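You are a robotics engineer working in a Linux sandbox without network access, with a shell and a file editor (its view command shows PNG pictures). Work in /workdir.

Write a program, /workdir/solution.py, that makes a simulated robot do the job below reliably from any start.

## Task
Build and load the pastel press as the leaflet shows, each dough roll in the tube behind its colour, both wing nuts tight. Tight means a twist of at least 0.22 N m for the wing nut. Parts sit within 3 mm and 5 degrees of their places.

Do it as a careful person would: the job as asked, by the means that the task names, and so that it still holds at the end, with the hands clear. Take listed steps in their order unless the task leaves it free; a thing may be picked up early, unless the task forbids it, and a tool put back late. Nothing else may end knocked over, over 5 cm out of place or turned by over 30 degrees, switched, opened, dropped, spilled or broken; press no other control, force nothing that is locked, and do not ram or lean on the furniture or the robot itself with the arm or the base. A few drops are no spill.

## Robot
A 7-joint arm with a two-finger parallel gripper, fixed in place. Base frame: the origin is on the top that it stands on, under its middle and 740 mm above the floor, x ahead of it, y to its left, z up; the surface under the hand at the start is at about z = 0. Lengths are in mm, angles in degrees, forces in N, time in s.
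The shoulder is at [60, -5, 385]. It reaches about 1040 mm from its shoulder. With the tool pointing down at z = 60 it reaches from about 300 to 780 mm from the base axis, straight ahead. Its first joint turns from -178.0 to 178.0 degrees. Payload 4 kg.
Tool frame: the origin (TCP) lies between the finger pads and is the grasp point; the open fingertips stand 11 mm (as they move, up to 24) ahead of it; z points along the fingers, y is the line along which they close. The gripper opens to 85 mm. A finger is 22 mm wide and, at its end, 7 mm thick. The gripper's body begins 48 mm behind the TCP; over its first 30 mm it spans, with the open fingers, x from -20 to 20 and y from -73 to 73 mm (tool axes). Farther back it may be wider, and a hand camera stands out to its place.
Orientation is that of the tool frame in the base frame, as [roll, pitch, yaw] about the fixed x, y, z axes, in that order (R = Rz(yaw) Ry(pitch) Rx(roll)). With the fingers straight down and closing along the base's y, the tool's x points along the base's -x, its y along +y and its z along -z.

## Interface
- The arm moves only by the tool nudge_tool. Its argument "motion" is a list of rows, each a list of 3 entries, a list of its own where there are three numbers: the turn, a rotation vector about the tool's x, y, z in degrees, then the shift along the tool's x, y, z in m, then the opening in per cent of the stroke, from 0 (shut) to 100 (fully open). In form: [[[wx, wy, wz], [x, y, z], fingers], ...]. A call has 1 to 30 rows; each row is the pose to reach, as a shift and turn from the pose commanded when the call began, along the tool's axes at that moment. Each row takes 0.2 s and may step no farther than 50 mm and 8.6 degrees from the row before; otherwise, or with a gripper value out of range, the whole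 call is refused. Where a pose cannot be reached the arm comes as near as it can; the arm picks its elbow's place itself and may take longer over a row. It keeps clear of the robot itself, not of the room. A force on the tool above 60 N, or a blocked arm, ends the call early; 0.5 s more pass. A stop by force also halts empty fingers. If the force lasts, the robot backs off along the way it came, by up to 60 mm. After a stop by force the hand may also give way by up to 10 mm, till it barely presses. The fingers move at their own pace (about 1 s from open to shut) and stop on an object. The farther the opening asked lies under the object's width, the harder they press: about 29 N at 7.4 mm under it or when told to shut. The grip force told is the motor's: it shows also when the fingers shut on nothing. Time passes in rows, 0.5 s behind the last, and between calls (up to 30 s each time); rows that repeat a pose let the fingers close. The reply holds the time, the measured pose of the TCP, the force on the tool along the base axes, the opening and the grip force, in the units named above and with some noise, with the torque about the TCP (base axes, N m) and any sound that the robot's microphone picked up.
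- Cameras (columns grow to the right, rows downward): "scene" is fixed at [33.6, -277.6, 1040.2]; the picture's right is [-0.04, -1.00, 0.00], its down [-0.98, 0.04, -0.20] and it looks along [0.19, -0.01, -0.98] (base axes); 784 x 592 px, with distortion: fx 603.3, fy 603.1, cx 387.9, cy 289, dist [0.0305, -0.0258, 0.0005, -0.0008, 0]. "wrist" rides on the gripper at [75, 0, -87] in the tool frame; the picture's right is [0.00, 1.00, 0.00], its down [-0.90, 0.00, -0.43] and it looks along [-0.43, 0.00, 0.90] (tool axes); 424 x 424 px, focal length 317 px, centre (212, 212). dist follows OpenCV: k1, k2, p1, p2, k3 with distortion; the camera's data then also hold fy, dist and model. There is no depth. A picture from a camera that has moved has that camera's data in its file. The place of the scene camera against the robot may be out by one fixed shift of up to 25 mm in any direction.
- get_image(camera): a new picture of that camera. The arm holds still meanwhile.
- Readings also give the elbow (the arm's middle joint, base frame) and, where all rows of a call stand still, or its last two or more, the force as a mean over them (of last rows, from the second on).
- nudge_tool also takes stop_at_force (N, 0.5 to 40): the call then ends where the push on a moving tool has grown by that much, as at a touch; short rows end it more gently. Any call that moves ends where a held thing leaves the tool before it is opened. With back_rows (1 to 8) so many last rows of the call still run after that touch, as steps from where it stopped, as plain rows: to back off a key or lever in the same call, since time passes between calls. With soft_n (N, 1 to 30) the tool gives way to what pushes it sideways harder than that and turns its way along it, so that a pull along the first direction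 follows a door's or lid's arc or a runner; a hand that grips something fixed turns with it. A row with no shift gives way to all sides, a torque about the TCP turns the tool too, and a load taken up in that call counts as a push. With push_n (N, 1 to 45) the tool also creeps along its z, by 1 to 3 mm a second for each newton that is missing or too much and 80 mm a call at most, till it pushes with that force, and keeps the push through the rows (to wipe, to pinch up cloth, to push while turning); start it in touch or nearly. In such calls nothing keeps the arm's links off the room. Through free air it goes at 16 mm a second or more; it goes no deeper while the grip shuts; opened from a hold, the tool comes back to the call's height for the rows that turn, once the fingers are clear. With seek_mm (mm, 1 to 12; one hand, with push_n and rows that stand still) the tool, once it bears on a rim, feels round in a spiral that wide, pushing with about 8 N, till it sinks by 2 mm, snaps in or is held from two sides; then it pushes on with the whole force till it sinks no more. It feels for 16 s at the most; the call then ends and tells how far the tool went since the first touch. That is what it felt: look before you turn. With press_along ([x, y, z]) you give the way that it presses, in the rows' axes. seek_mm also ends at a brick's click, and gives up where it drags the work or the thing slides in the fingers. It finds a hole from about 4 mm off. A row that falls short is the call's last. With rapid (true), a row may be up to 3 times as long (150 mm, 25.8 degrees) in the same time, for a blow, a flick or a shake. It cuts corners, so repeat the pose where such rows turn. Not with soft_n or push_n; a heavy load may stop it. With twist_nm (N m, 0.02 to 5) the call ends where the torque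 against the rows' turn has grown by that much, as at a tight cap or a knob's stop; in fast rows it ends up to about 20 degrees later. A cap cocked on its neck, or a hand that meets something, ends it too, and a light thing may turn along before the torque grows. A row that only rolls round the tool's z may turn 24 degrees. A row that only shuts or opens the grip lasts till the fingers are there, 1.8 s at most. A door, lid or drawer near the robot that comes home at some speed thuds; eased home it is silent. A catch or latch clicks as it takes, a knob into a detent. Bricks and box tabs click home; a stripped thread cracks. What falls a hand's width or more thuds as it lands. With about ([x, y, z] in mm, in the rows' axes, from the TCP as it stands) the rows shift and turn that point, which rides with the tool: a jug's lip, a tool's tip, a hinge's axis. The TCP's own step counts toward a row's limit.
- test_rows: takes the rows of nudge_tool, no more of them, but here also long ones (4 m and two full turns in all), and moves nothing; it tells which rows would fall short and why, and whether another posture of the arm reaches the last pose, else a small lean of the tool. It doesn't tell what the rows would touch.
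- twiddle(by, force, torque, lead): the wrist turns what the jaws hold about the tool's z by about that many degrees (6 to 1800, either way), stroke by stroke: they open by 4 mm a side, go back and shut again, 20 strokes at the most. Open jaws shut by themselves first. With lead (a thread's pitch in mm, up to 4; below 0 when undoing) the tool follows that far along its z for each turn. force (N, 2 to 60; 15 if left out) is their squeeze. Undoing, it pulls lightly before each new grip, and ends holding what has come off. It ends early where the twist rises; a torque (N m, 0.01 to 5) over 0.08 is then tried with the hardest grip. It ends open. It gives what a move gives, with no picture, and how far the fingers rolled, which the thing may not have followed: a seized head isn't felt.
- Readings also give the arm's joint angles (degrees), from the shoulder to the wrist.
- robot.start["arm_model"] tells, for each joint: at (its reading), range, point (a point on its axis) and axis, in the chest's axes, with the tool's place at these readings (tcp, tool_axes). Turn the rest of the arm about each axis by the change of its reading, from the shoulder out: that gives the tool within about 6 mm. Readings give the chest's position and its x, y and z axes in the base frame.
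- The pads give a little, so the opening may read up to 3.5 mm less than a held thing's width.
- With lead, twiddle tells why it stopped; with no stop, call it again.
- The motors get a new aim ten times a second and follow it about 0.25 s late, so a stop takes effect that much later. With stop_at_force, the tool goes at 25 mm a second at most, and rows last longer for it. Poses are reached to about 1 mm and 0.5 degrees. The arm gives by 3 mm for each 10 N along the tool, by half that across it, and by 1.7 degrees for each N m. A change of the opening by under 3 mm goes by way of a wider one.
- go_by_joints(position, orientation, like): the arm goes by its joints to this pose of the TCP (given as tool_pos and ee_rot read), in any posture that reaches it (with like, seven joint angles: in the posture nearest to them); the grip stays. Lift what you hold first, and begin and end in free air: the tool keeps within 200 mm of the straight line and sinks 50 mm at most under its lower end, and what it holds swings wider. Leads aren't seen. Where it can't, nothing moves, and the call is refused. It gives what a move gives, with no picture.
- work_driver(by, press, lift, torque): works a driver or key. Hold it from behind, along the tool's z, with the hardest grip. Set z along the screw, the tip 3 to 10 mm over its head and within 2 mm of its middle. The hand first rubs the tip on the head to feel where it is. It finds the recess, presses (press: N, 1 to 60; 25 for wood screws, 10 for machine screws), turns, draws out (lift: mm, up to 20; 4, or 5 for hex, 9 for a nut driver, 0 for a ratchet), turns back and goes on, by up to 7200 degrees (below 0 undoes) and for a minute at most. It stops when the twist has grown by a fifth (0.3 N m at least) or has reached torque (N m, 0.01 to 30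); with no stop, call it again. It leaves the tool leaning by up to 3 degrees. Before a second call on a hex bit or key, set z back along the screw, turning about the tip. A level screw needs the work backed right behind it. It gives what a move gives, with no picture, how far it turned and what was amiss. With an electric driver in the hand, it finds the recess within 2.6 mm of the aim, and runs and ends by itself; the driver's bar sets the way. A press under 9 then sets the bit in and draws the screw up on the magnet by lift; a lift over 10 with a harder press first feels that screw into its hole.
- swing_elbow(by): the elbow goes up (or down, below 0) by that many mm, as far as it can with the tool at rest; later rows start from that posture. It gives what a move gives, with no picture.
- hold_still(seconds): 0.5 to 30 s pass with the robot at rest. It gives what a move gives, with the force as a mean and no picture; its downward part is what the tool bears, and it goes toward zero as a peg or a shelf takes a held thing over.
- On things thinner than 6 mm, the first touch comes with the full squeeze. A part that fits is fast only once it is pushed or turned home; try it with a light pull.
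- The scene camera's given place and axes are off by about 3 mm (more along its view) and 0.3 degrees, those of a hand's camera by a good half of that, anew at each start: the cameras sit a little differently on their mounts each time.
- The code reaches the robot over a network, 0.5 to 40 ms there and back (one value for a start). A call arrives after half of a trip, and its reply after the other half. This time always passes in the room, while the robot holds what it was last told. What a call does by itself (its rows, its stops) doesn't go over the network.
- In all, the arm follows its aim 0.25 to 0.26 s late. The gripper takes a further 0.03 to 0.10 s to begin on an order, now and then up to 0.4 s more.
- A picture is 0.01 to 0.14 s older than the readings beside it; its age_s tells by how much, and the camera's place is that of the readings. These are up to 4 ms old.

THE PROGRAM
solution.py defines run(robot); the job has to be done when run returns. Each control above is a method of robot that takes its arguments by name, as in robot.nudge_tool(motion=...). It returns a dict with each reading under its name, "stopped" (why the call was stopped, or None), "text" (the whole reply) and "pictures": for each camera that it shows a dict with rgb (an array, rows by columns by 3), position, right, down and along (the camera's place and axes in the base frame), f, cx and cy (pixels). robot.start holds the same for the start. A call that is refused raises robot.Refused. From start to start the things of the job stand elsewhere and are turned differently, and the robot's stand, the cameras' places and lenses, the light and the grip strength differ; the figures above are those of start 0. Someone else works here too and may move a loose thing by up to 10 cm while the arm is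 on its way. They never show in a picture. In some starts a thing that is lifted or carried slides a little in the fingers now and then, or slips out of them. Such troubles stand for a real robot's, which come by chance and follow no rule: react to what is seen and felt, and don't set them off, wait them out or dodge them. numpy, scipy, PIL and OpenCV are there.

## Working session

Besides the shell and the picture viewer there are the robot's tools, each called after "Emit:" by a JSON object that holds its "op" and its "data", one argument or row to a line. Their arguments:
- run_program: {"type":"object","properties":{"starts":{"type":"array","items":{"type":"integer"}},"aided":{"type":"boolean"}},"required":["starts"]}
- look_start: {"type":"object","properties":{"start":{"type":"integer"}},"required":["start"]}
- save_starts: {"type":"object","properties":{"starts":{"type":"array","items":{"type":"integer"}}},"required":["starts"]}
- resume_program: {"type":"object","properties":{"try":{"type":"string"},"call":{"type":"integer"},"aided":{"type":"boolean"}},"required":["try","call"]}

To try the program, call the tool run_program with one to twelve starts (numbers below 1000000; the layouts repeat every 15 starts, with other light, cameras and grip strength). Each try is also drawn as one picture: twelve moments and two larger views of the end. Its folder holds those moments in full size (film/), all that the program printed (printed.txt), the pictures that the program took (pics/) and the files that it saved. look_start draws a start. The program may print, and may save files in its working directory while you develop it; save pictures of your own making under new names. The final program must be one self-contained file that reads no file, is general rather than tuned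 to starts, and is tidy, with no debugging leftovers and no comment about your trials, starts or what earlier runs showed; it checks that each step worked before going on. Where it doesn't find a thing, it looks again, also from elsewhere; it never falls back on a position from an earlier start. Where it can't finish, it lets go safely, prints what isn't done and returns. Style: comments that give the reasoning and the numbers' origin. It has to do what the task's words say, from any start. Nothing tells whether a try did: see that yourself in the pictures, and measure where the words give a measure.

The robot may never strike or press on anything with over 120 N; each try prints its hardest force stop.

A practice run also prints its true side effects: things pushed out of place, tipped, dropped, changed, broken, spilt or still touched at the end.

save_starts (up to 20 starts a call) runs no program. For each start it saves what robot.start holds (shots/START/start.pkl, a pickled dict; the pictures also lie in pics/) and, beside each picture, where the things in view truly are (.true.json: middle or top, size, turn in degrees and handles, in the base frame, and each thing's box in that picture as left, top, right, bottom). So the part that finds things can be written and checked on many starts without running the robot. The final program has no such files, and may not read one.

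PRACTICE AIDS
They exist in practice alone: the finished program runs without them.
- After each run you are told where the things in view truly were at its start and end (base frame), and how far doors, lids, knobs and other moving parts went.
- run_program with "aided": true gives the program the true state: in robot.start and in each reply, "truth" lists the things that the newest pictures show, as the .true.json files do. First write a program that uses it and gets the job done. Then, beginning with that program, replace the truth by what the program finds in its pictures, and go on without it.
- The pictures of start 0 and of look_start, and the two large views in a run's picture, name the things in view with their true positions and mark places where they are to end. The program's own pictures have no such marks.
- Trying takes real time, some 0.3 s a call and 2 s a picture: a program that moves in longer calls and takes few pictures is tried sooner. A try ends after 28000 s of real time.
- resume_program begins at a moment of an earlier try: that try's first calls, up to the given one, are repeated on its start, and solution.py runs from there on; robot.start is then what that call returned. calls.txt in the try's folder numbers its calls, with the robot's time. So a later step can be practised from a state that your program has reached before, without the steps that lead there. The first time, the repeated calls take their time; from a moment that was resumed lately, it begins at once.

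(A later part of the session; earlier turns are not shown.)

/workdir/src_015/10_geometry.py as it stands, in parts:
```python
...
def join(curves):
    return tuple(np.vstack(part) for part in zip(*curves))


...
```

Emit:
{"op": "run_program", "data": {
  "starts": [30,31,33,34,35,36,37,39,40,42,43,44],
  "aided": true
}}

```text
start 30: the program ran to its end; ended at 2400 s after 1221 calls; force stops 0; side effects: none; picture: runs/016_start30/film.png
truly, at the start (base frame, mm): pastel press base middle [150.0, -217.0, 76.0], turned -156.0 degrees; plaster slab middle [182.0, 0.0, 16.0], turned -90.0 degrees; mould block middle [262.0, 5.0, 19.0], turned -90.0 degrees; pressure bar middle [332.0, 0.0, 16.0], turned -90.0 degrees; mould tube middle [300.0, -427.0, 36.0], turned -90.0 degrees; yellow dough roll middle [184.0, -531.0, 27.0], turned -90.0 degrees; ram middle [-5.0, -313.0, 20.0], turned 93.0 degrees; mould tube middle [300.0, -479.0, 36.0], turned -90.0 degrees; blue dough roll middle [184.0, -427.0, 27.0], turned -90.0 degrees; ram middle [112.0, -503.0, 20.0], turned -41.0 degrees; mould tube middle [300.0, -531.0, 36.0], turned -90.0 degrees; brown dough roll middle [184.0, -583.0, 27.0], turned -90.0 degrees; ram middle [411.0, -505.0, 20.0], turned -103.0 degrees; mould tube middle [300.0, -583.0, 36.0], turned -90.0 degrees; white dough roll middle [184.0, -479.0, 27.0], turned -90.0 degrees; ram middle [267.0, -661.0, 20.0], turned -126.0 degrees
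truly, at the end (base frame, mm): pastel press base middle [155.0, -257.0, 76.0], turned -160.0 degrees; plaster slab middle [156.0, -257.0, 32.0], turned 20.0 degrees; mould block middle [156.0, -256.0, 51.0], turned -160.0 degrees; pressure bar middle [153.0, -257.0, 126.0], turned 20.0 degrees; mould tube middle [206.0, -238.0, 69.0], turned -150.0 degrees; mould tube middle [173.0, -249.0, 68.0], turned -158.0 degrees; mould tube middle [139.0, -262.0, 67.0], turned -162.0 degrees; mould tube middle [105.0, -274.0, 66.0], turned -40.0 degrees; wing nut middle [240.0, -225.0, 148.0], turned -114.0 degrees; wing nut middle [67.0, -289.0, 144.0], turned -171.0 degrees; press board middle [262.0, -250.0, 9.0], turned -90.0 degrees; press leaflet middle [546.0, -331.0, 133.0], turned -87.0 degrees
Mishap: the arm can't get there.
Mishap: no good grip is to be had on the tube.
Mishap: no good grip is to be had on the tube.
Mishap: no good grip is to be had on the tube.
Mishap: no good grip is to be had on the tube.
Mishap: no good grip is to be had on the tube.
Mishap: no good grip is to be had on the tube.
Mishap: the bar slipped out of the fingers.
The press is built and loaded, both wing nuts tight.

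start 31: the program ran to its end; ended at 1810 s after 999 calls; force stops 0; side effects: none; picture: runs/016_start31/film.png
truly, at the start (base frame, mm): pastel press base middle [401.0, -94.0, 78.0], turned -45.0 degrees; plaster slab middle [222.0, -58.0, 14.0], turned -138.0 degrees; mould block middle [252.0, 118.0, 19.0], turned -45.0 degrees; pressure bar middle [332.0, 134.0, 16.0], turned 128.0 degrees; mould tube middle [585.0, -161.0, 36.0], turned -45.0 degrees; yellow dough roll middle [576.0, -316.0, 27.0], turned -45.0 degrees; ram middle [347.0, -300.0, 20.0], turned -70.0 degrees; mould tube middle [622.0, -197.0, 36.0], turned -45.0 degrees; blue dough roll middle [503.0, -243.0, 27.0], turned -45.0 degrees; ram middle [523.0, -383.0, 20.0], turned -57.0 degrees; mould tube middle [658.0, -234.0, 36.0], turned -45.0 degrees; brown dough roll middle [613.0, -353.0, 27.0], turned -45.0 degrees; ram middle [295.0, -175.0, 20.0], turned -168.0 degrees; mould tube middle [695.0, -271.0, 36.0], turned -45.0 degrees; white dough roll middle [540.0, -279.0, 27.0], turned -45.0 degrees; ram middle [513.0, -173.0, 28.0], turned 31.0 degrees
truly, at the end (base frame, mm): pastel press base middle [400.0, -94.0, 78.0], turned -45.0 degrees; plaster slab middle [401.0, -93.0, 34.0], turned 135.0 degrees; mould block middle [400.0, -93.0, 53.0], turned -45.0 degrees; pressure bar middle [401.0, -94.0, 128.0], turned -45.0 degrees; mould tube middle [413.0, -106.0, 69.0], turned -90.0 degrees; mould tube middle [362.0, -55.0, 69.0], turned 147.0 degrees; mould tube middle [438.0, -130.0, 69.0], turned -16.0 degrees; mould tube middle [388.0, -80.0, 69.0], turned -172.0 degrees; wing nut middle [336.0, -29.0, 148.0], turned 158.0 degrees; wing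 nut middle [465.0, -159.0, 147.0], turned 111.0 degrees; press board middle [432.0, -62.0, 9.0], turned -45.0 degrees; press leaflet middle [582.0, 140.0, 133.0], turned -40.0 degrees
Mishap: no good grip is to be had on the tube.
The press is built and loaded, both wing nuts tight.

start 33: the program ran to its end; ended at 1896 s after 1077 calls; force stops 0; side effects: none; picture: runs/016_start33/film.png
truly, at the start (base frame, mm): pastel press base middle [512.0, 49.0, 70.0], turned -16.0 degrees; plaster slab middle [277.0, 125.0, 14.0], turned -120.0 degrees; mould block middle [95.0, 262.0, 19.0], turned 0.0 degrees; pressure bar middle [100.0, 332.0, 16.0], turned 0.0 degrees; mould tube middle [527.0, 300.0, 36.0], turned 0.0 degrees; yellow dough roll middle [631.0, 184.0, 27.0], turned 0.0 degrees; ram middle [696.0, 50.0, 20.0], turned 88.0 degrees; mould tube middle [579.0, 300.0, 36.0], turned 0.0 degrees; blue dough roll middle [527.0, 184.0, 27.0], turned 0.0 degrees; ram middle [600.0, 362.0, 28.0], turned 136.0 degrees; mould tube middle [631.0, 300.0, 36.0], turned 0.0 degrees; brown dough roll middle [683.0, 184.0, 27.0], turned 0.0 degrees; ram middle [453.0, 229.0, 28.0], turned -156.0 degrees; mould tube middle [683.0, 300.0, 36.0], turned 0.0 degrees; white dough roll middle [579.0, 184.0, 27.0], turned 0.0 degrees; ram middle [750.0, 288.0, 20.0], turned -2.0 degrees
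truly, at the end (base frame, mm): pastel press base middle [512.0, 49.0, 70.0], turned -16.0 degrees; plaster slab middle [512.0, 49.0, 26.0], turned -16.0 degrees; mould block middle [513.0, 50.0, 45.0], turned -16.0 degrees; pressure bar middle [512.0, 50.0, 120.0], turned -17.0 degrees; mould tube middle [495.0, 55.0, 61.0], turned -38.0 degrees; mould tube middle [531.0, 45.0, 61.0], turned -47.0 degrees; wing nut middle [424.0, 75.0, 140.0], turned 142.0 degrees; press board middle [350.0, 262.0, 9.0], turned 0.0 degrees
Mishap: no good grip is to be had on the tube.
Mishap: no good grip is to be had on the tube.
Mishap: the white roll doesn't lie right in the fingers.
The press is built and loaded, both wing nuts tight.

start 34: the program ran to its end; ended at 1672 s after 866 calls; force stops 0; side effects: none; picture: runs/016_start34/film.png
truly, at the start (base frame, mm): pastel press base middle [181.0, -276.0, 77.0], turned -177.0 degrees; plaster slab middle [200.0, -92.0, 16.0], turned -91.0 degrees; mould block middle [280.0, -88.0, 19.0], turned -91.0 degrees; pressure bar middle [376.0, -14.0, 16.0], turned -87.0 degrees; mould tube middle [314.0, -520.0, 36.0], turned -91.0 degrees; yellow dough roll middle [197.0, -623.0, 27.0], turned -91.0 degrees; ram middle [325.0, -293.0, 28.0], turned 28.0 degrees; mould tube middle [313.0, -572.0, 36.0], turned -91.0 degrees; blue dough roll middle [198.0, -519.0, 27.0], turned -91.0 degrees; ram middle [117.0, -409.0, 20.0], turned 8.0 degrees; mould tube middle [312.0, -624.0, 36.0], turned -91.0 degrees; brown dough roll middle [196.0, -675.0, 27.0], turned -91.0 degrees; ram middle [40.0, -707.0, 20.0], turned -119.0 degrees; mould tube middle [312.0, -676.0, 36.0], turned -91.0 degrees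; white dough roll middle [197.0, -571.0, 27.0], turned -91.0 degrees; ram middle [340.0, -463.0, 28.0], turned -138.0 degrees
truly, at the end (base frame, mm): pastel press base middle [178.0, -275.0, 76.0], turned -179.0 degrees; plaster slab middle [178.0, -276.0, 32.0], turned -179.0 degrees; mould block middle [179.0, -276.0, 51.0], turned 0.0 degrees; pressure bar middle [177.0, -275.0, 126.0], turned -179.0 degrees; mould tube middle [232.0, -275.0, 69.0], turned 97.0 degrees; mould tube middle [161.0, -276.0, 67.0], turned -163.0 degrees; mould tube middle [196.0, -276.0, 68.0], turned -45.0 degrees; mould tube middle [124.0, -276.0, 67.0], turned 143.0 degrees; wing nut middle [269.0, -274.0, 148.0], turned 50.0 degrees; wing nut middle [85.0, -277.0, 144.0], turned -154.0 degrees; press board middle [277.0, -343.0, 9.0], turned -91.0 degrees; press leaflet middle [534.0, -401.0, 133.0], turned -97.0 degrees
Mishap: no good grip is to be had on the tube.
Mishap: no good grip is to be had on the bar.
The press is built and loaded, both wing nuts tight.

start 35: the program ran to its end; ended at 2004 s after 1004 calls; force stops 0; side effects: none; picture: runs/016_start35/film.png
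truly, at the start (base frame, mm): pastel press base middle [331.0, -204.0, 74.0], turned -14.0 degrees; plaster slab middle [199.0, 58.0, 16.0], turned -45.0 degrees; mould block middle [252.0, 118.0, 19.0], turned -45.0 degrees; pressure bar middle [303.0, 197.0, 16.0], turned -29.0 degrees; mould tube middle [585.0, -161.0, 36.0], turned -45.0 degrees; yellow dough roll middle [576.0, -316.0, 27.0], turned -45.0 degrees; ram middle [526.0, -444.0, 20.0], turned -52.0 degrees; mould tube middle [622.0, -197.0, 36.0], turned -45.0 degrees; blue dough roll middle [503.0, -243.0, 27.0], turned -45.0 degrees; ram middle [564.0, -400.0, 20.0], turned -139.0 degrees; mould tube middle [658.0, -234.0, 36.0], turned -45.0 degrees; brown dough roll middle [613.0, -353.0, 27.0], turned -45.0 degrees; ram middle [651.0, -129.0, 28.0], turned -46.0 degrees; mould tube middle [695.0, -271.0, 36.0], turned -45.0 degrees; white dough roll middle [540.0, -279.0, 27.0], turned -45.0 degrees; ram middle [773.0, -155.0, 20.0], turned -99.0 degrees
truly, at the end (base frame, mm): pastel press base middle [330.0, -204.0, 74.0], turned -14.0 degrees; plaster slab middle [331.0, -205.0, 30.0], turned -14.0 degrees; mould block middle [331.0, -205.0, 49.0], turned -14.0 degrees; pressure bar middle [327.0, -206.0, 124.0], turned 166.0 degrees; mould tube middle [312.0, -201.0, 65.0], turned 26.0 degrees; mould tube middle [278.0, -192.0, 64.0], turned 110.0 degrees; mould tube middle [382.0, -218.0, 67.0], turned -15.0 degrees; mould tube middle [347.0, -210.0, 66.0], turned -60.0 degrees; wing nut middle [239.0, -182.0, 141.0], turned -129.0 degrees; wing nut middle [417.0, -228.0, 147.0], turned -95.0 degrees; press board middle [433.0, -62.0, 9.0], turned -45.0 degrees
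Mishap: no good grip is to be had on the tube.
Mishap: the white roll doesn't lie right in the fingers.
Mishap: the fingers didn't close right on the ram.
Mishap: the fingers didn't close right on the ram.
Mishap: the fingers didn't close right on the ram.
The press is built and loaded, both wing nuts tight.

start 36: the program did not end by itself; ended at 155 s after 46 calls; force stops 0; side effects: none; picture: runs/016_start36/film.png
truly, at the start (base frame, mm): pastel press base middle [354.0, 154.0, 76.0], turned -77.0 degrees; mould block middle [95.0, 262.0, 19.0], turned 0.0 degrees; pressure bar middle [100.0, 332.0, 16.0], turned 0.0 degrees; mould tube middle [527.0, 300.0, 36.0], turned 0.0 degrees; yellow dough roll middle [631.0, 184.0, 27.0], turned 0.0 degrees; ram middle [236.0, 356.0, 28.0], turned 81.0 degrees; mould tube middle [579.0, 300.0, 36.0], turned 0.0 degrees; blue dough roll middle [527.0, 184.0, 27.0], turned 0.0 degrees; ram middle [628.0, 127.0, 20.0], turned 33.0 degrees; mould tube middle [631.0, 300.0, 36.0], turned 0.0 degrees; brown dough roll middle [683.0, 184.0, 27.0], turned 0.0 degrees; ram middle [555.0, 124.0, 10.0], turned 8.0 degrees; mould tube middle [683.0, 300.0, 36.0], turned 0.0 degrees; white dough roll middle [579.0, 184.0, 27.0], turned 0.0 degrees; ram middle [722.0, 346.0, 28.0], turned -111.0 degrees; wing nut middle [319.0, 331.0, 20.0], turned -119.0 degrees
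truly, at the end (base frame, mm): pastel press base middle [354.0, 154.0, 76.0], turned -77.0 degrees; plaster slab middle [197.0, 134.0, 15.0], turned -91.0 degrees; mould block middle [95.0, 262.0, 19.0], turned 0.0 degrees; pressure bar middle [100.0, 332.0, 16.0], turned 0.0 degrees; yellow dough roll middle [631.0, 184.0, 27.0], turned 0.0 degrees; blue dough roll middle [527.0, 184.0, 27.0], turned 0.0 degrees; ram middle [628.0, 127.0, 20.0], turned 33.0 degrees; brown dough roll middle [683.0, 184.0, 27.0], turned 0.0 degrees; ram middle [555.0, 124.0, 10.0], turned 8.0 degrees; white dough roll middle [579.0, 184.0, 27.0], turned 0.0 degrees; press board middle [350.0, 262.0, 9.0], turned 0.0 degrees

start 37: the program ran to its end; ended at 6774 s after 4909 calls; force stops 0; side effects: none; picture: runs/016_start37/film.png
truly, at the start (base frame, mm): pastel press base middle [350.0, 217.0, 78.0], turned 0.0 degrees; plaster slab middle [312.0, 74.0, 8.0], turned -19.0 degrees; mould block middle [95.0, 262.0, 19.0], turned 0.0 degrees; pressure bar middle [100.0, 332.0, 16.0], turned 0.0 degrees; mould tube middle [527.0, 300.0, 36.0], turned 0.0 degrees; yellow dough roll middle [631.0, 184.0, 27.0], turned 0.0 degrees; ram middle [593.0, 444.0, 20.0], turned -24.0 degrees; mould tube middle [579.0, 300.0, 36.0], turned 0.0 degrees; blue dough roll middle [527.0, 184.0, 27.0], turned 0.0 degrees; ram middle [552.0, 391.0, 20.0], turned 67.0 degrees; mould tube middle [631.0, 300.0, 36.0], turned 0.0 degrees; brown dough roll middle [683.0, 184.0, 27.0], turned 0.0 degrees; ram middle [666.0, 113.0, 10.0], turned -2.0 degrees; mould tube middle [683.0, 300.0, 36.0], turned 0.0 degrees; white dough roll middle [579.0, 184.0, 27.0], turned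 0.0 degrees; ram middle [786.0, 143.0, 20.0], turned -23.0 degrees
truly, at the end (base frame, mm): pastel press base middle [351.0, 219.0, 78.0], turned -2.0 degrees; plaster slab middle [351.0, 219.0, 34.0], turned 177.0 degrees; mould block middle [350.0, 220.0, 53.0], turned 178.0 degrees; pressure bar middle [350.0, 220.0, 128.0], turned -3.0 degrees; mould tube middle [331.0, 222.0, 69.0], turned -15.0 degrees; ram middle [331.0, 222.0, 100.0], turned 48.0 degrees; mould tube middle [296.0, 222.0, 69.0], turned 0.0 degrees; ram middle [296.0, 222.0, 100.0], turned 140.0 degrees; mould tube middle [367.0, 219.0, 69.0], turned -5.0 degrees; ram middle [403.0, 217.0, 100.0], turned -14.0 degrees; mould tube middle [403.0, 217.0, 69.0], turned 6.0 degrees; ram middle [367.0, 219.0, 100.0], turned -101.0 degrees; wing nut middle [259.0, 223.0, 148.0], turned -112.0 degrees; wing nut middle [443.0, 215.0, 147.0], turned -127.0 degrees; press board middle [351.0, 263.0, 9.0], turned 0.0 degrees; press leaflet middle [296.0, 522.0, 133.0], turned -2.0 degrees
Mishap: the fingers didn't close right on the slab.
Mishap: no good grip is to be had on the tube.
Mishap: the wing nuts don't get tight.
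Mishap: the wing nuts don't get tight.
Mishap: the wing nuts don't get tight.
Mishap: the wing nuts don't get tight.
Mishap: the wing nuts don't get tight.
Mishap: the wing nuts don't get tight.
Mishap: the wing nuts don't get tight.
Mishap: the wing nuts don't get tight.
Not done: tightening the wing nuts.

start 39: the program ran to its end; ended at 2099 s after 1139 calls; force stops 0; side effects: none; picture: runs/016_start39/film.png
truly, at the start (base frame, mm): pastel press base middle [217.0, 450.0, 78.0], turned -90.0 degrees; plaster slab middle [182.0, 700.0, 16.0], turned -90.0 degrees; mould block middle [262.0, 705.0, 19.0], turned -90.0 degrees; pressure bar middle [332.0, 700.0, 16.0], turned -90.0 degrees; mould tube middle [300.0, 273.0, 36.0], turned -90.0 degrees; yellow dough roll middle [184.0, 169.0, 27.0], turned -90.0 degrees; ram middle [360.0, 252.0, 28.0], turned 84.0 degrees; mould tube middle [300.0, 221.0, 36.0], turned -90.0 degrees; blue dough roll middle [184.0, 273.0, 27.0], turned -90.0 degrees; ram middle [22.0, 405.0, 20.0], turned -129.0 degrees; mould tube middle [300.0, 169.0, 36.0], turned -90.0 degrees; brown dough roll middle [184.0, 117.0, 27.0], turned -90.0 degrees; ram middle [96.0, 525.0, 20.0], turned 166.0 degrees; mould tube middle [300.0, 117.0, 36.0], turned -90.0 degrees; white dough roll middle [184.0, 221.0, 27.0], turned -90.0 degrees; ram middle [342.0, 49.0, 10.0], turned -131.0 degrees
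truly, at the end (base frame, mm): pastel press base middle [218.0, 450.0, 78.0], turned -90.0 degrees; plaster slab middle [218.0, 451.0, 34.0], turned -90.0 degrees; mould block middle [219.0, 451.0, 53.0], turned -90.0 degrees; pressure bar middle [218.0, 451.0, 128.0], turned 90.0 degrees; mould tube middle [218.0, 469.0, 69.0], turned -140.0 degrees; mould tube middle [219.0, 433.0, 69.0], turned 75.0 degrees; mould tube middle [219.0, 397.0, 69.0], turned 168.0 degrees; wing nut middle [218.0, 542.0, 148.0], turned 38.0 degrees; wing nut middle [217.0, 358.0, 147.0], turned -108.0 degrees; press board middle [262.0, 450.0, 9.0], turned -90.0 degrees; press leaflet middle [521.0, 418.0, 133.0], turned -95.0 degrees
Mishap: no good grip is to be had on the tube.
Mishap: no good grip is to be had on the tube.
Mishap: no good grip is to be had on the tube.
Mishap: the arm can't get there.
Mishap: the tube isn't where it was.
Mishap: no good grip is to be had on the tube.
The press is built and loaded, both wing nuts tight.

start 40: the program ran to its end; ended at 1207 s after 657 calls; force stops 0; side effects: none; picture: runs/016_start40/film.png
truly, at the start (base frame, mm): pastel press base middle [367.0, 129.0, 75.0], turned -85.0 degrees; plaster slab middle [242.0, 162.0, 16.0], turned -83.0 degrees; mould block middle [89.0, 272.0, 19.0], turned -2.0 degrees; pressure bar middle [96.0, 341.0, 16.0], turned -2.0 degrees; mould tube middle [522.0, 294.0, 36.0], turned -2.0 degrees; yellow dough roll middle [622.0, 174.0, 27.0], turned -2.0 degrees; ram middle [239.0, 317.0, 28.0], turned 127.0 degrees; mould tube middle [574.0, 292.0, 36.0], turned -2.0 degrees; blue dough roll middle [518.0, 178.0, 27.0], turned -2.0 degrees; ram middle [501.0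, 88.0, 20.0], turned 140.0 degrees; mould tube middle [626.0, 290.0, 36.0], turned -2.0 degrees; brown dough roll middle [674.0, 173.0, 27.0], turned -2.0 degrees; ram middle [468.0, 365.0, 28.0], turned -170.0 degrees; mould tube middle [678.0, 289.0, 36.0], turned -2.0 degrees; white dough roll middle [570.0, 176.0, 27.0], turned -2.0 degrees; ram middle [632.0, 12.0, 20.0], turned 103.0 degrees
truly, at the end (base frame, mm): pastel press base middle [367.0, 129.0, 75.0], turned -85.0 degrees; plaster slab middle [368.0, 131.0, 31.0], turned -86.0 degrees; mould block middle [367.0, 130.0, 50.0], turned 95.0 degrees; pressure bar middle [96.0, 341.0, 16.0], turned -2.0 degrees; mould tube middle [522.0, 294.0, 36.0], turned -2.0 degrees; yellow dough roll middle [622.0, 175.0, 27.0], turned -2.0 degrees; ram middle [239.0, 317.0, 28.0], turned 127.0 degrees; mould tube middle [574.0, 292.0, 36.0], turned -2.0 degrees; blue dough roll middle [518.0, 178.0, 27.0], turned -2.0 degrees; ram middle [501.0, 88.0, 20.0], turned 140.0 degrees; mould tube middle [626.0, 290.0, 36.0], turned -2.0 degrees; brown dough roll middle [674.0, 173.0, 27.0], turned -2.0 degrees; ram middle [468.0, 365.0, 28.0], turned -170.0 degrees; white dough roll middle [570.0, 176.0, 27.0], turned -2.0 degrees; ram middle [632.0, 12.0, 20.0], turned 103.0 degrees; wing nut middle [318.0, 319.0, 20.0], turned 54.0 degrees
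Mishap: no good grip is to be had on the tube.
Mishap: no good grip is to be had on the tube.
Mishap: no good grip is to be had on the tube.
Mishap: no good grip is to be had on the tube.
Mishap: no good grip is to be had on the tube.
Mishap: no good grip is to be had on the tube.
Mishap: no good grip is to be had on the tube.
Mishap: no good grip is to be had on the tube.
Mishap: no good grip is to be had on the tube.
Mishap: no good grip is to be had on the tube.
Not done: tube, tube, tube, yellow roll, blue roll, brown roll, white roll, ram, ram, ram, ram, bar, wing nut, wing nut, tightening the wing nuts.

start 42: the program ran to its end; ended at 1932 s after 993 calls; force stops 0; side effects: none; picture: runs/016_start42/film.png
truly, at the start (base frame, mm): pastel press base middle [288.0, 103.0, 75.0], turned 59.0 degrees; plaster slab middle [-5.0, 397.0, 13.0], turned 176.0 degrees; mould block middle [45.0, 262.0, 19.0], turned 0.0 degrees; pressure bar middle [50.0, 332.0, 16.0], turned 0.0 degrees; mould tube middle [477.0, 300.0, 36.0], turned 0.0 degrees; yellow dough roll middle [581.0, 184.0, 27.0], turned 0.0 degrees; ram middle [442.0, 198.0, 28.0], turned 31.0 degrees; mould tube middle [529.0, 300.0, 36.0], turned 0.0 degrees; blue dough roll middle [477.0, 184.0, 27.0], turned 0.0 degrees; ram middle [644.0, 438.0, 20.0], turned 105.0 degrees; mould tube middle [581.0, 300.0, 36.0], turned 0.0 degrees; brown dough roll middle [633.0, 184.0, 27.0], turned 0.0 degrees; ram middle [676.0, 280.0, 28.0], turned -99.0 degrees; mould tube middle [633.0, 300.0, 36.0], turned 0.0 degrees; white dough roll middle [529.0, 184.0, 27.0], turned 0.0 degrees; ram middle [505.0, 346.0, 28.0], turned 86.0 degrees
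truly, at the end (base frame, mm): pastel press base middle [335.0, 121.0, 75.0], turned 74.0 degrees; plaster slab middle [336.0, 123.0, 31.0], turned -106.0 degrees; mould block middle [335.0, 122.0, 50.0], turned -106.0 degrees; pressure bar middle [335.0, 118.0, 124.0], turned 75.0 degrees; mould tube middle [339.0, 138.0, 67.0], turned 44.0 degrees; ram middle [320.0, 67.0, 94.0], turned -17.0 degrees; mould tube middle [330.0, 103.0, 65.0], turned 179.0 degrees; ram middle [349.0, 172.0, 99.0], turned -29.0 degrees; mould tube middle [320.0, 68.0, 64.0], turned 141.0 degrees; ram middle [339.0, 137.0, 97.0], turned 8.0 degrees; mould tube middle [349.0, 173.0, 69.0], turned 65.0 degrees; ram middle [330.0, 101.0, 96.0], turned -80.0 degrees; wing nut middle [310.0, 30.0, 141.0], turned -38.0 degrees; wing nut middle [360.0, 207.0, 148.0], turned 21.0 degrees; press board middle [301.0, 263.0, 9.0], turned 0.0 degrees
Mishap: the block slipped out of the fingers.
The press is built and loaded, both wing nuts tight.

start 43: the program ran to its end; ended at 3134 s after 1858 calls; force stops 0; side effects: none; picture: runs/016_start43/film.png
truly, at the start (base frame, mm): pastel press base middle [144.0, -292.0, 76.0], turned 0.0 degrees; plaster slab middle [176.0, -89.0, 16.0], turned -89.0 degrees; mould block middle [256.0, -83.0, 19.0], turned -89.0 degrees; pressure bar middle [342.0, -68.0, 16.0], turned -77.0 degrees; mould tube middle [298.0, -514.0, 36.0], turned -89.0 degrees; yellow dough roll middle [183.0, -619.0, 27.0], turned -89.0 degrees; ram middle [326.0, -459.0, 28.0], turned -128.0 degrees; mould tube middle [298.0, -566.0, 36.0], turned -89.0 degrees; blue dough roll middle [182.0, -515.0, 27.0], turned -89.0 degrees; ram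 middle [336.0, -650.0, 28.0], turned -165.0 degrees; mould tube middle [299.0, -618.0, 36.0], turned -89.0 degrees; brown dough roll middle [183.0, -671.0, 27.0], turned -89.0 degrees; ram middle [198.0, -715.0, 28.0], turned -154.0 degrees; mould tube middle [299.0, -670.0, 36.0], turned -89.0 degrees; white dough roll middle [182.0, -567.0, 27.0], turned -89.0 degrees; ram middle [394.0, -498.0, 20.0], turned 169.0 degrees
truly, at the end (base frame, mm): pastel press base middle [143.0, -290.0, 76.0], turned -3.0 degrees; plaster slab middle [144.0, -290.0, 32.0], turned 177.0 degrees; mould block middle [143.0, -289.0, 51.0], turned -3.0 degrees; pressure bar middle [140.0, -289.0, 126.0], turned -3.0 degrees; mould tube middle [89.0, -286.0, 66.0], turned -163.0 degrees; mould tube middle [125.0, -288.0, 67.0], turned -168.0 degrees; mould tube middle [161.0, -290.0, 68.0], turned -162.0 degrees; mould tube middle [197.0, -292.0, 69.0], turned -157.0 degrees; wing nut middle [49.0, -284.0, 143.0], turned -136.0 degrees; press board middle [259.0, -337.0, 9.0], turned -90.0 degrees
Mishap: the hand met something on its way to the block.
Mishap: no good grip is to be had on the tube.
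Mishap: no good grip is to be had on the tube.
Mishap: no good grip is to be had on the tube.
Mishap: no good grip is to be had on the tube.
Mishap: no good grip is to be had on the tube.
Mishap: no good grip is to be had on the tube.
Mishap: no good grip is to be had on the tube.
Mishap: no good grip is to be had on the tube.
Mishap: no good grip is to be had on the tube.
Mishap: no good grip is to be had on the bar.
Mishap: no good grip is to be had on the bar.
Mishap: no good grip is to be had on the bar.
Mishap: no good grip is to be had on the bar.
Mishap: no good grip is to be had on the bar.
Mishap: no good grip is to be had on the bar.
Mishap: no good grip is to be had on the bar.
The press is built and loaded, both wing nuts tight.

start 44: the program ran to its end; ended at 2837 s after 1637 calls; force stops 0; side effects: none; picture: runs/016_start44/film.png
truly, at the start (base frame, mm): pastel press base middle [312.0, -62.0, 77.0], turned 50.0 degrees; plaster slab middle [164.0, 93.0, 16.0], turned -45.0 degrees; mould block middle [274.0, 272.0, 17.0], turned -45.0 degrees; pressure bar middle [270.0, 199.0, 16.0], turned -45.0 degrees; mould tube middle [549.0, -125.0, 36.0], turned -45.0 degrees; yellow dough roll middle [541.0, -281.0, 27.0], turned -45.0 degrees; ram middle [537.0, 24.0, 20.0], turned 10.0 degrees; mould tube middle [586.0, -162.0, 36.0], turned -45.0 degrees; blue dough roll middle [467.0, -207.0, 27.0], turned -45.0 degrees; ram middle [371.0, -215.0, 20.0], turned 129.0 degrees; mould tube middle [623.0, -199.0, 36.0], turned -45.0 degrees; brown dough roll middle [578.0, -318.0, 27.0], turned -45.0 degrees; ram middle [609.0, -64.0, 20.0], turned -47.0 degrees; mould tube middle [660.0, -235.0, 36.0], turned -45.0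 degrees; white dough roll middle [504.0, -244.0, 27.0], turned -45.0 degrees; ram middle [517.0, -451.0, 20.0], turned 128.0 degrees
truly, at the end (base frame, mm): pastel press base middle [328.0, -65.0, 77.0], turned 60.0 degrees; plaster slab middle [328.0, -65.0, 33.0], turned -120.0 degrees; mould block middle [328.0, -64.0, 52.0], turned -120.0 degrees; pressure bar middle [327.0, -65.0, 126.0], turned -120.0 degrees; mould tube middle [301.0, -112.0, 67.0], turned -45.0 degrees; mould tube middle [337.0, -48.0, 68.0], turned -122.0 degrees; mould tube middle [319.0, -80.0, 68.0], turned 173.0 degrees; mould tube middle [356.0, -17.0, 69.0], turned -112.0 degrees; wing nut middle [281.0, -145.0, 145.0], turned -73.0 degrees; press board middle [397.0, -26.0, 9.0], turned -45.0 degrees
Mishap: no good grip is to be had on the tube.
Mishap: no good grip is to be had on the tube.
Mishap: the ram slipped out of the fingers.
Mishap: no ram is to be found.
Mishap: no ram is to be found.
Mishap: the wing nut slipped out of the fingers.
Mishap: the wing nut slipped out of the fingers.
Mishap: the wing nuts don't get tight.
The press is built and loaded, both wing nuts tight.
```

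```bash
cd /workdir; grep -n "hover tube" runs/016_start40/notes.txt | head -16 | cut -c1-150; echo; grep "hover bar" runs/016_start43/notes.txt | head -5| cut -c1-150; echo; tail -5 runs/016_start36/notes.txt | cut -c1-200; tail -3 runs/016_start36/log.txt | cut -c1-300; ls runs/016_start36; cat runs/016_start36/printed.txt; grep END runs/016_*/notes.txt
```

```text
61:84 t222 hover tube 0.79 [ -0.24  -0.2    0.02  -0.    -0.01 -14.24] T[0.4 0.2 0.5] t0
64:87 t227 hover tube 0.79 [ 0.    0.17  0.06  0.01  0.   -6.79] T[0.3 0.1 0.4] t0
67:90 t232 hover tube 0.82 [ 0.14 -0.21 -0.08 -0.01 -0.   -8.78] T[0.4 0.3 0.5] t0
70:93 t239 hover tube 0.80 [ 0.05  0.12 -0.04 -0.   -0.   -5.7 ] T[0.2 0.3 0.5] t0
73:96 t244 hover tube 0.82 [ -0.02   0.39  -0.07   0.01  -0.   -11.14] T[0.1 0.1 0.5] t0
76:99 t250 hover tube 0.82 [ 0.01 -0.33  0.06 -0.01 -0.   -8.73] T[0.4 0.3 0.4] t0
79:102 t256 hover tube 0.80 [ 0.04 -0.07 -0.05  0.    0.   -7.59] T[0.5 0.3 0.5] t0
82:105 t261 hover tube 0.81 [ 0.15  0.09 -0.04 -0.    0.   -6.05] T[0.3 0.4 0.5] t0
85:108 t265 hover tube 0.82 [-0.23  0.09  0.08  0.    0.   -9.94] T[0.3 0.2 0.4] t0
88:111 t270 hover tube 0.81 [-0.06  0.11 -0.08 -0.   -0.   -4.37] T[0.2 0.1 0.5] t0
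91:114 t276 hover tube 0.78 [-0.   -0.02  0.04  0.    0.   -9.87] T[0.3 0.1 0.5] t0
94:117 t281 hover tube 0.79 [-0.01  0.05  0.08  0.01  0.   -4.38] T[0.2 0.1 0.4] t0
100:141 t329 hover tube 0.81 [  0.11   0.04  -0.24  -0.    -0.   -18.04] T[0.1 0.3 0.6] t0
103:144 t335 hover tube 0.80 [  0.08  -0.15  -0.07  -0.    -0.   -17.35] T[0.2 0.4 0.6] t0
106:147 t341 hover tube 0.85 [ -0.22   0.31   0.37  -0.01   0.   -10.53] T[0.  0.1 0.3] t0
109:150 t347 hover tube 0.82 [ -0.07  -0.15  -0.18   0.01  -0.   -12.28] T[0.2 0.1 0.5] t0

951 t1753 hover bar 0.85 [ 0.17  1.44 -0.04  4.34 -0.74  0.07] T[ 0.8 -0.7  1. ] t0
956 t1761 hover bar 0.88 [-0.15 -0.98  0.17 -4.84  0.14  0.05] T[ 0.4 -0.7  0.8] t0
959 t1764 hover bar 0.86 [ 0.07  1.02 -0.2   4.83 -0.01 -0.03] T[ 0.8 -0.6  1.1] t0
962 t1766 hover bar 0.87 [ 0.2  -1.27  0.02 -5.05 -0.04 -0.01] T[ 0.3 -1.   1.1] t0
965 t1769 hover bar 0.86 [-0.16  1.27 -0.01  5.1   0.1  -0.01] T[ 0.8 -0.7  1.2] t0

39 t133 straighten [-76.8  55.3 105.  136.8 -27.   52.6 -37.3]
42 t144 straighten [ -12.1   11.1  -68.1  137.4   26.5   64.  -164.9]
46 t155 found tube 0.29 [-216.04   68.9    10.9 ] yaw 36.04 tilt [48.21 30.96]
46 t155 found yellow roll 0.36 [631.58 184.1    8.06] yaw 0.01 tilt [0. 0.]
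46 t155 found white roll 0.29 [-320.53  500.72    7.51] yaw 166.52 tilt [-55.89  12.63]
44 go_by_joints {'position': [np.float64(200.60730221353305), np.float64(31.89951087362771), np.float64(278.164993538277)], 'orientation': [np.float64(156.45438265162952), np.float64(-10.029325772270408), np.float64(-21.882227984760977)], 'like': [np.float64(49.16493298488222), np.float64(3.12905775
45 nudge_tool {'rows': 15, 'last': [[-11.9, -7.8, 92.8], [289.3, -124.9, 1.16], 100.0]} => t: 154.7 | tool_pos: [515.8, 26.9, 278.1] | ee_rot: [-180.0, -25.4, -120.0] | contact_force: [0.1, -0.4, 0.2] | mean force: [0.18, -0.28, -0.21] | wrist_torque: [0.0, 0.01, 0.0] | grip_width: 85.2 | finger_for
46 get_image {'camera': 'wrist'} => taken
calls.txt
film
film.png
log.pkl
log.txt
notes.txt
pics
printed.txt
snap0000_step.pkl
solution.py
runs/016_start30/notes.txt:1221 t2400 END real 3826 cpu 490
runs/016_start31/notes.txt:999 t1810 END real 3309 cpu 206
runs/016_start33/notes.txt:1077 t1896 END real 3091 cpu 231
runs/016_start34/notes.txt:866 t1672 END real 2720 cpu 188
runs/016_start35/notes.txt:1004 t2004 END real 3222 cpu 284
runs/016_start37/notes.txt:4909 t6774 END real 17985 cpu 314
runs/016_start39/notes.txt:1139 t2099 END real 3567 cpu 305
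runs/016_start40/notes.txt:657 t1207 END real 2187 cpu 469
runs/016_start42/notes.txt:993 t1932 END real 3244 cpu 206
runs/016_start43/notes.txt:1858 t3134 END real 5028 cpu 613
runs/016_start44/notes.txt:1637 t2837 END real 4925 cpu 300
```

```bash
cd /workdir && grep -h "fine\|snug" runs/016_start37/notes.txt | head -70 | cut -c1-100
```

```text
765 t1543 snug [81, 151]
773 t1554 fine 0.90 0.09 47.50 [0.06 0.24 0.41]
774 t1555 fine 1.70 0.07 47.50 [0.16 0.01 0.14]
775 t1556 fine 2.60 0.03 47.50 [ 0.07 -0.43  0.3 ]
776 t1557 fine 3.50 0.09 47.50 [ 1.28 -3.84  0.95]
777 t1558 fine 4.30 0.11 47.50 [-0.47 -2.81  0.32]
778 t1560 fine 5.10 0.13 47.50 [ 0.11 -1.07  0.01]
779 t1561 fine 5.90 0.13 47.50 [-0.11 -0.3   0.06]
780 t1562 fine 6.40 0.16 47.50 [-0.18 -0.14  0.29]
781 t1563 fine 7.20 0.12 47.50 [ 0.37 -0.01  0.01]
782 t1564 fine 8.00 0.05 47.50 [-1.15 -2.34  0.6 ]
783 t1565 fine 8.80 0.21 47.50 [-1.41 -2.78  0.56]
784 t1566 fine 9.20 0.18 47.50 [-0.83 -0.94  0.23]
785 t1568 fine 9.60 0.15 47.50 [ 1.   -3.96  0.34]
786 t1569 fine 10.70 0.12 47.50 [ 0.86 -3.8   0.51]
787 t1570 fine 11.00 0.13 47.50 [ 0.78 -3.94  0.42]
788 t1571 fine 11.80 0.15 47.50 [-0.67 -3.06  0.67]
789 t1572 fine 12.50 0.17 47.50 [ 0.12 -1.23 -0.01]
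790 t1574 fine 13.00 0.08 47.50 [ 0.49 -0.31  0.22]
791 t1575 fine 13.70 0.17 47.50 [ 0.85 -0.25 -3.37]
792 t1576 fine 14.40 0.20 47.50 [ 0.32 -0.66  0.12]
793 t1577 fine 14.70 0.21 47.50 [ 0.37 -0.21  0.13]
794 t1578 fine 15.10 0.26 47.50 [ 0.22 -1.05 -0.27]
795 t1579 fine 15.80 0.15 47.50 [-0.87 -2.92 -0.27]
796 t1580 fine 16.00 0.24 47.50 [ 0.08 -0.96 -0.02]
797 t1582 fine 16.90 0.20 47.50 [ 1.59 -1.81  0.29]
798 t1583 fine 17.20 0.19 47.50 [ 2.17 -2.22 -0.25]
799 t1584 fine 17.60 0.26 47.50 [ 2.08 -2.45  0.36]
800 t1585 fine 18.30 0.16 47.50 [ 0.96 -0.85  0.06]
801 t1586 fine 18.60 0.15 47.50 [0.35 0.18 0.02]
802 t1587 fine 19.30 0.21 47.50 [ 0.56 -0.42 -0.56]
803 t1588 fine 19.60 0.28 47.50 [ 0.49 -0.98  0.17]
804 t1589 fine 20.30 0.23 47.50 [ 1.77 -1.51 -0.93]
805 t1590 fine 20.40 0.13 47.50 [ 1.89 -1.28 -0.3 ]
806 t1592 fine 21.10 0.20 47.50 [ 0.4  -0.57 -0.72]
807 t1593 fine 21.70 0.22 47.50 [ 0.62 -0.36  0.17]
808 t1594 fine 21.90 0.20 47.50 [ 0.37 -0.22  0.17]
809 t1595 fine 22.50 0.17 47.50 [ 0.69 -0.48 -0.08]
810 t1596 fine 23.20 0.19 47.50 [ 0.13 -0.02 -0.64]
811 t1597 fine 23.80 0.20 47.50 [ 0.28 -0.64 -0.05]
812 t1598 fine 23.90 0.17 47.50 [ 0.06 -0.12 -0.18]
823 t1616 fine 0.60 0.22 47.70 [-1.25 -2.33  1.02]
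824 t1617 fine 0.80 0.17 47.70 [-1.39 -2.67  0.54]
825 t1618 fine 1.50 0.24 47.70 [-1.8  -2.85  0.28]
826 t1619 fine 1.70 0.24 47.70 [-1.63 -2.42  0.3 ]
827 t1620 fine 2.30 0.23 47.70 [-1.77 -3.08  0.4 ]
828 t1622 fine 2.40 0.18 47.70 [-1.73 -2.61  0.5 ]
829 t1623 fine 3.00 0.23 47.70 [-1.83 -2.87  0.02]
830 t1624 fine 3.70 0.23 47.70 [-1.53 -2.31  0.73]
831 t1625 fine 3.90 0.17 47.70 [-1.35 -2.2   0.45]
832 t1626 fine 4.60 0.24 47.70 [-2.94 -1.97  0.65]
833 t1627 fine 5.20 0.28 47.70 [-1.85 -2.45 -0.05]
834 t1628 fine 5.40 0.17 47.70 [-2.04 -2.64  0.01]
835 t1630 fine 6.00 0.21 47.70 [-2.27  0.48  0.39]
836 t1631 fine 6.50 0.20 47.70 [-1.27  0.12 -0.05]
837 t1632 fine 6.70 0.20 47.70 [-0.22 -0.06 -0.09]
838 t1633 fine 7.30 0.23 47.70 [ 0.08 -0.22  0.26]
839 t1634 fine 7.50 0.20 47.70 [-0.03  0.01  0.  ]
840 t1635 fine 8.10 0.21 47.70 [0.06 0.13 0.07]
841 t1636 fine 8.70 0.28 47.70 [-1.37 -2.6   0.49]
842 t1637 fine 8.90 0.32 47.70 [-1.31 -2.24  0.57]
843 t1638 fine 9.60 0.28 47.70 [-0.44 -2.77  0.11]
844 t1640 fine 9.80 0.21 47.70 [-0.14 -2.99  0.39]
845 t1641 fine 10.00 0.23 47.70 [-1.55 -2.39  0.85]
846 t1642 fine 10.60 0.27 47.70 [-1.98 -2.43  0.61]
847 t1643 fine 10.70 0.25 47.70 [-1.87 -2.41  0.43]
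848 t1644 fine 11.40 0.23 47.70 [-1.94 -2.26  0.47]
849 t1645 fine 12.00 0.25 47.70 [-1.97 -2.78  0.21]
850 t1646 fine 12.10 0.16 47.70 [-1.96 -2.39  0.46]
851 t1647 fine 12.70 0.21 47.70 [-1.78 -2.12  0.23]
```

```bash
cd /workdir && grep -c . runs/016_start37/log.txt; for s in 30 31 33 34 35 37 39 42 43 44; do echo "== $s: $(grep -o -i 'sound[^|]*\|crack[^|]*' runs/016_start$s/log.txt | sort | uniq -c | tr '\n' ';' | cut -c1-200)"; python3 - <<E
import re
rows=[]
for l in open('runs/016_start$s/notes.txt'):
    p=l.split()
    if len(p)>3 and p[2]=='fine': rows.append((int(p[0]),float(p[3]),float(p[4]),float(p[5])))
    elif len(p)>3 and p[2]=='snug': print('  snug',p[0],p[3:])
ser=[]
for r in rows:
    if not ser or r[0]!=ser[-1][-1][0]+1: ser.append([])
    ser[-1].append(r)
import numpy as np
for s in ser[:12]:
    k=max(len(s)//5,1)
    print('  ',s[0][0],'n',len(s),'w',s[0][3],' '.join('%.0f:%.2f'%(np.mean([x[1] for x in s[i:i+k]]),np.mean([x[2] for x in s[i:i+k]])) for i in range(0,len(s),k)))
E
done
```

```text
4910
== 30: 
  snug 1136 ['[88,', '242]']
   1144 n 32 w 47.5 3:0.13 7:0.16 10:0.18 13:0.22 16:0.16 19:0.28
   1186 n 21 w 47.9 1:0.23 4:0.15 6:0.07 9:0.20 11:0.28 12:0.38
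   1217 n 1 w 47.7 0:0.49
== 31: 
  snug 708 ['[33,', '42]']
   716 n 40 w 47.6 3:0.18 7:0.20 10:0.25 13:0.25 17:0.27
   766 n 40 w 47.7 3:0.13 9:0.16 13:0.18 17:0.18 21:0.20
   816 n 40 w 47.5 3:0.17 8:0.11 15:0.00 25:-0.12 34:-0.04
   866 n 40 w 47.6 2:0.20 6:0.20 10:0.19 14:0.20 18:0.21
   916 n 40 w 28.4 5:0.00 14:0.00 23:-0.01 32:-0.00 41:0.10
   966 n 19 w 47.7 1:0.26 2:0.21 4:0.28 5:0.26 6:0.22 8:0.25 8:0.35
   995 n 1 w 47.8 0:0.35
== 33: 
  snug 752 ['[94,', '243]']
   760 n 34 w 47.5 3:0.10 7:0.16 11:0.15 14:0.15 18:0.17 22:0.13
   804 n 18 w 47.5 2:0.24 3:0.27 4:0.14 7:0.05 9:0.03 12:0.18
   832 n 40 w 47.9 2:0.20 7:0.15 14:-0.07 24:-0.26 33:-0.03
   882 n 40 w 47.5 4:0.10 9:0.14 16:0.04 25:-0.11 34:-0.03
   932 n 40 w 27.6 5:-0.01 14:-0.00 23:-0.00 32:0.01 39:0.17
   982 n 40 w 28.2 5:-0.01 14:0.00 23:0.01 32:-0.01 40:0.14
   1032 n 9 w 47.5 1:0.31 1:0.29 2:0.27 2:0.33 2:0.22 3:0.24 3:0.29 4:0.26 4:0.38
   1051 n 12 w 47.6 1:0.21 2:0.16 3:0.20 4:0.26 5:0.09 7:0.16
   1073 n 1 w 47.4 1:0.45
== 34: 
  snug 779 ['[75,', '250]']
   787 n 40 w 47.5 3:0.10 9:0.14 15:0.16 19:0.18 23:0.20
   837 n 14 w 47.5 1:-0.01 4:0.11 5:-0.01 7:0.07 9:0.06 11:0.26 12:0.23
   861 n 2 w 47.6 1:0.31 1:0.35
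== 35: 
  snug 921 ['[82,', '251]']
   929 n 40 w 47.7 4:0.10 10:0.12 15:0.15 20:0.16 25:0.18
   979 n 7 w 47.6 0:0.24 1:0.14 1:0.33 2:0.25 2:0.21 3:0.28 3:0.35
   996 n 5 w 47.8 1:0.23 1:0.18 1:0.32 2:0.11 3:0.36
== 37: 
  snug 765 ['[81,', '151]']
  snug 1243 ['[-30,', '-38]']
  snug 1773 ['[-201,', '-202]']
  snug 2318 ['[-375,', '-371]']
  snug 2833 ['[-552,', '-490]']
  snug 3329 ['[-721,', '-656]']
  snug 3875 ['[-894,', '-819]']
  snug 4422 ['[-1065,', '-995]']
   773 n 40 w 47.5 4:0.10 10:0.14 14:0.18 18:0.21 22:0.18
   823 n 40 w 47.7 2:0.22 6:0.21 9:0.25 13:0.23 16:0.23
   873 n 6 w 47.9 0:0.29 1:0.28 1:0.18 2:0.25 2:0.27 3:0.36
   889 n 40 w 47.5 2:0.22 6:0.20 11:0.10 18:-0.02 28:-0.12
   939 n 40 w 47.6 2:0.23 6:0.22 9:0.19 15:0.09 23:-0.04
   989 n 40 w 27.5 5:0.00 14:-0.00 23:0.01 32:0.00 40:0.04
   1039 n 40 w 43.8 5:-0.12 14:0.01 23:0.01 32:-0.01 41:-0.01
   1089 n 20 w 47.5 2:0.15 4:0.20 6:0.21 8:0.19 10:0.27
   1119 n 22 w 28.6 2:0.01 6:0.16 8:0.24 9:0.28 11:0.30 12:0.33
   1151 n 40 w 47.5 2:0.26 5:0.21 9:0.21 13:0.15 20:0.04
   1251 n 40 w 47.7 2:0.24 6:0.18 10:0.16 17:0.04 26:-0.12
   1301 n 40 w 47.6 3:0.21 6:0.22 10:0.24 13:0.26 17:0.21
== 39: 
  snug 892 ['[98,', '206]']
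   900 n 12 w 47.5 1:0.18 2:0.18 3:0.22 4:0.17 5:0.18 7:0.27
   922 n 40 w 47.6 3:0.12 9:0.13 15:0.14 20:0.13 25:0.14
   972 n 2 w 47.9 0:0.31 0:0.35
   984 n 40 w 47.4 2:0.19 6:0.18 11:0.18 15:0.19 19:0.21
   1034 n 1 w 47.6 0:0.53
   1045 n 40 w 47.6 2:0.22 6:0.22 9:0.23 13:0.26 16:0.24
   1097 n 1 w 47.9 0:0.39
   1108 n 17 w 47.7 1:0.25 2:0.25 4:0.27 5:0.23 6:0.26 8:0.30
   1135 n 1 w 47.7 0:0.47
== 42: 
  snug 733 ['[98,', '202]']
   743 n 12 w 47.6 1:0.19 2:0.23 3:0.26 4:0.24 5:0.26 6:0.24
   765 n 40 w 47.7 4:0.09 10:0.12 16:0.14 21:0.14 26:0.14
   815 n 1 w 47.6 0:0.36
   826 n 40 w 47.6 3:0.17 8:0.17 12:0.19 16:0.19 20:0.18
   876 n 1 w 47.6 0:0.52
   887 n 40 w 47.6 2:0.21 6:0.23 9:0.22 13:0.23 16:0.24
   937 n 2 w 47.6 0:0.19 1:0.36
   949 n 30 w 47.7 2:0.24 4:0.26 7:0.27 9:0.28 12:0.30
   989 n 1 w 47.5 0:0.46
== 43: 
  snug 1617 ['[97,', '210]']
   1625 n 8 w 47.5 1:0.15 1:0.19 1:0.12 2:0.16 3:0.20 4:0.26 4:0.24 4:0.35
   1643 n 40 w 47.6 4:0.11 10:0.12 16:0.12 21:0.14 26:0.15
   1693 n 1 w 47.7 0:0.43
   1704 n 40 w 47.6 3:0.17 7:0.16 12:0.18 16:0.19 20:0.20
   1754 n 1 w 47.7 1:0.68
   1765 n 40 w 47.6 2:0.20 6:0.22 9:0.22 13:0.26 16:0.25
   1817 n 1 w 47.4 0:0.46
   1828 n 16 w 47.6 1:0.24 2:0.29 4:0.26 5:0.26 6:0.27 7:0.35
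   1854 n 1 w 47.6 0:0.45
== 44: 
  snug 1048 ['[96,', '208]']
  snug 1467 ['[0,', '118]']
   1056 n 13 w 47.7 1:0.23 2:0.21 3:0.21 4:0.18 5:0.18 6:0.19 7:0.41
   1079 n 40 w 47.4 4:0.11 10:0.12 15:0.12 21:0.16 26:0.15
   1129 n 3 w 47.6 1:0.23 1:0.07 2:0.36
   1142 n 40 w 47.5 3:0.17 7:0.17 12:0.17 16:0.19 20:0.19
   1192 n 6 w 47.5 0:0.14 1:0.14 2:0.26 2:0.29 3:0.24 3:0.41
   1208 n 40 w 47.7 2:0.20 6:0.23 9:0.24 12:0.24 16:0.23
   1258 n 40 w 47.3 3:0.16 9:-0.01 19:-0.09 28:-0.27 38:-0.02
   1308 n 40 w 47.5 2:0.23 5:0.24 9:0.25 12:0.25 16:0.27
   1358 n 39 w 28.3 4:0.00 12:-0.01 20:0.00 28:-0.00 36:0.01 41:0.29
   1407 n 14 w 47.6 1:0.27 1:0.31 2:0.24 3:0.31 4:0.29 5:0.29 5:0.29
   1475 n 5 w 47.4 0:0.29 1:0.26 2:0.23 2:0.17 2:0.37
   1490 n 4 w 47.4 0:0.27 1:0.22 1:0.31 2:0.34
```

```bash
cd /workdir && cut -c1-130 runs/016_start36/notes.txt; tail -2 runs/016_start36/calls.txt | cut -c1-200; ls -l --time-style=full-iso runs/016_start36/ | cut -c24-; cat /sys/fs/cgroup/memory.events 2>/dev/null; cat /sys/fs/cgroup/memory.max /sys/fs/cgroup/memory.peak 2>/dev/null; dmesg 2>/dev/null | tail -5 | cut -c1-200; free -m; df -h . | tail -1; grep -h -o -i "thud[^|]*\|click[^|]*\|heard[^|]*" runs/016_start*/log.txt | sort | uniq -c; grep -h -o "[^|]*torque [^|]*" runs/016_start31/log.txt | sed 's/.*=>//' | head -3
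```

```text
7 t16 straighten [ -2.   17.1 -72.7 134.8 -15.4  36.7  92.9]
14 t27 found base 0.66 [356.33 155.71   7.48] yaw -77.27 tilt [-0.07 -1.39]
14 t27 found block 0.65 [ 97.05 262.72   9.03] yaw -0.02 tilt [-0.02 -0.  ]
14 t27 found bar 0.73 [102.08 332.82   8.36] yaw -0.03 tilt [-0.02  0.  ]
14 t27 found slab 0.79 [199.65 135.09   8.  ] yaw 89.54 tilt [-1.83 -6.12]
14 t27 found tube 0.77 [-193.67  124.6    11.  ] yaw 149.54 tilt [-49.2   29.37]
14 t27 found tube 0.54 [527.94 298.93   8.57] yaw 17.15 tilt [-0.01 -0.  ]
14 t27 found blue roll 0.53 [527.53 183.36   7.98] yaw -0.16 tilt [ 0. -0.]
14 t27 found ram 0.68 [553.66 143.56   8.51] yaw -79.49 tilt [ 10.36 -55.83]
14 t27 found ram 0.66 [627.57 126.35  -0.03] yaw -0.13 tilt [0. 0.]
14 t27 found ram 0.54 [722.43 345.64   7.86] yaw -0.12 tilt [ 0. -0.]
14 t27 found ram 0.51 [236.79 354.78   8.69] yaw -0.12 tilt [ 0. -0.]
14 t27 found wing nut 0.55 [320.68 331.     9.16] yaw 61.55 tilt [ 0. -0.]
16 t57 straighten [115.4  48.2  95.4 133.5 -43.   42.  -24.5]
19 t66 straighten [-37.7  24.8 -42.5 127.2  -2.3  29.4 -33.4]
24 t77 mount [-1.34 -0.87  0.45] [0.02 0.04 0.04] base [354.69 156.21   6.7 ] yaw -77.29 tilt [ 0.04 -1.47]
24 t77 mount [-1.34 -0.87  0.47] [0.02 0.04 0.04] base [354.69 156.21   6.68] yaw -77.29 tilt [ 0.04 -1.47]
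24 t77 found tube 0.43 [580.22 300.26   8.18] yaw -2.49 tilt [ 0.   -0.01]
24 t77 found brown roll 0.49 [683.85 184.17   7.79] yaw 0.01 tilt [-0.  0.]
32 t112 straighten [ 10.6  12.8 -51.6 132.4  -8.2  17.3  37.5]
39 t133 straighten [-76.8  55.3 105.  136.8 -27.   52.6 -37.3]
42 t144 straighten [ -12.1   11.1  -68.1  137.4   26.5   64.  -164.9]
46 t155 found tube 0.29 [-216.04   68.9    10.9 ] yaw 36.04 tilt [48.21 30.96]
46 t155 found yellow roll 0.36 [631.58 184.1    8.06] yaw 0.01 tilt [0. 0.]
46 t155 found white roll 0.29 [-320.53  500.72    7.51] yaw 166.52 tilt [-55.89  12.63]
45 154.7 s nudge_tool
46 154.7 s get_image

t      971 1970-01-01 00:00:00.000000000 +0000 calls.txt
t     4096 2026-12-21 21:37:11.983508608 +0000 film
t  1296798 1970-01-01 00:00:00.000000000 +0000 film.png
t 11267701 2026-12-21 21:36:41.523507558 +0000 log.pkl
t    13690 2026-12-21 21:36:41.523507558 +0000 log.txt
t     1884 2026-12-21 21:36:56.407508071 +0000 notes.txt
t     4096 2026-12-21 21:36:41.505131397 +0000 pics
t        0 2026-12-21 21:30:50.082970133 +0000 printed.txt
t     1551 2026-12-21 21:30:51.677759813 +0000 snap0000_step.pkl
t   140019 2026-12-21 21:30:48.518015796 +0000 solution.py
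               total        used        free      shared  buff/cache   available
Mem:            3987         271        3808          13          62        3715
Swap:              0           0           0
/dev/vda        252G  7.0G   75G   9% /
      2 heard: thud 
 stopped in row 18: the torque grew by the amount asked; the commanded pose is now the measured one
 stopped in row 15: the torque grew by the amount asked; the commanded pose is now the measured one
```

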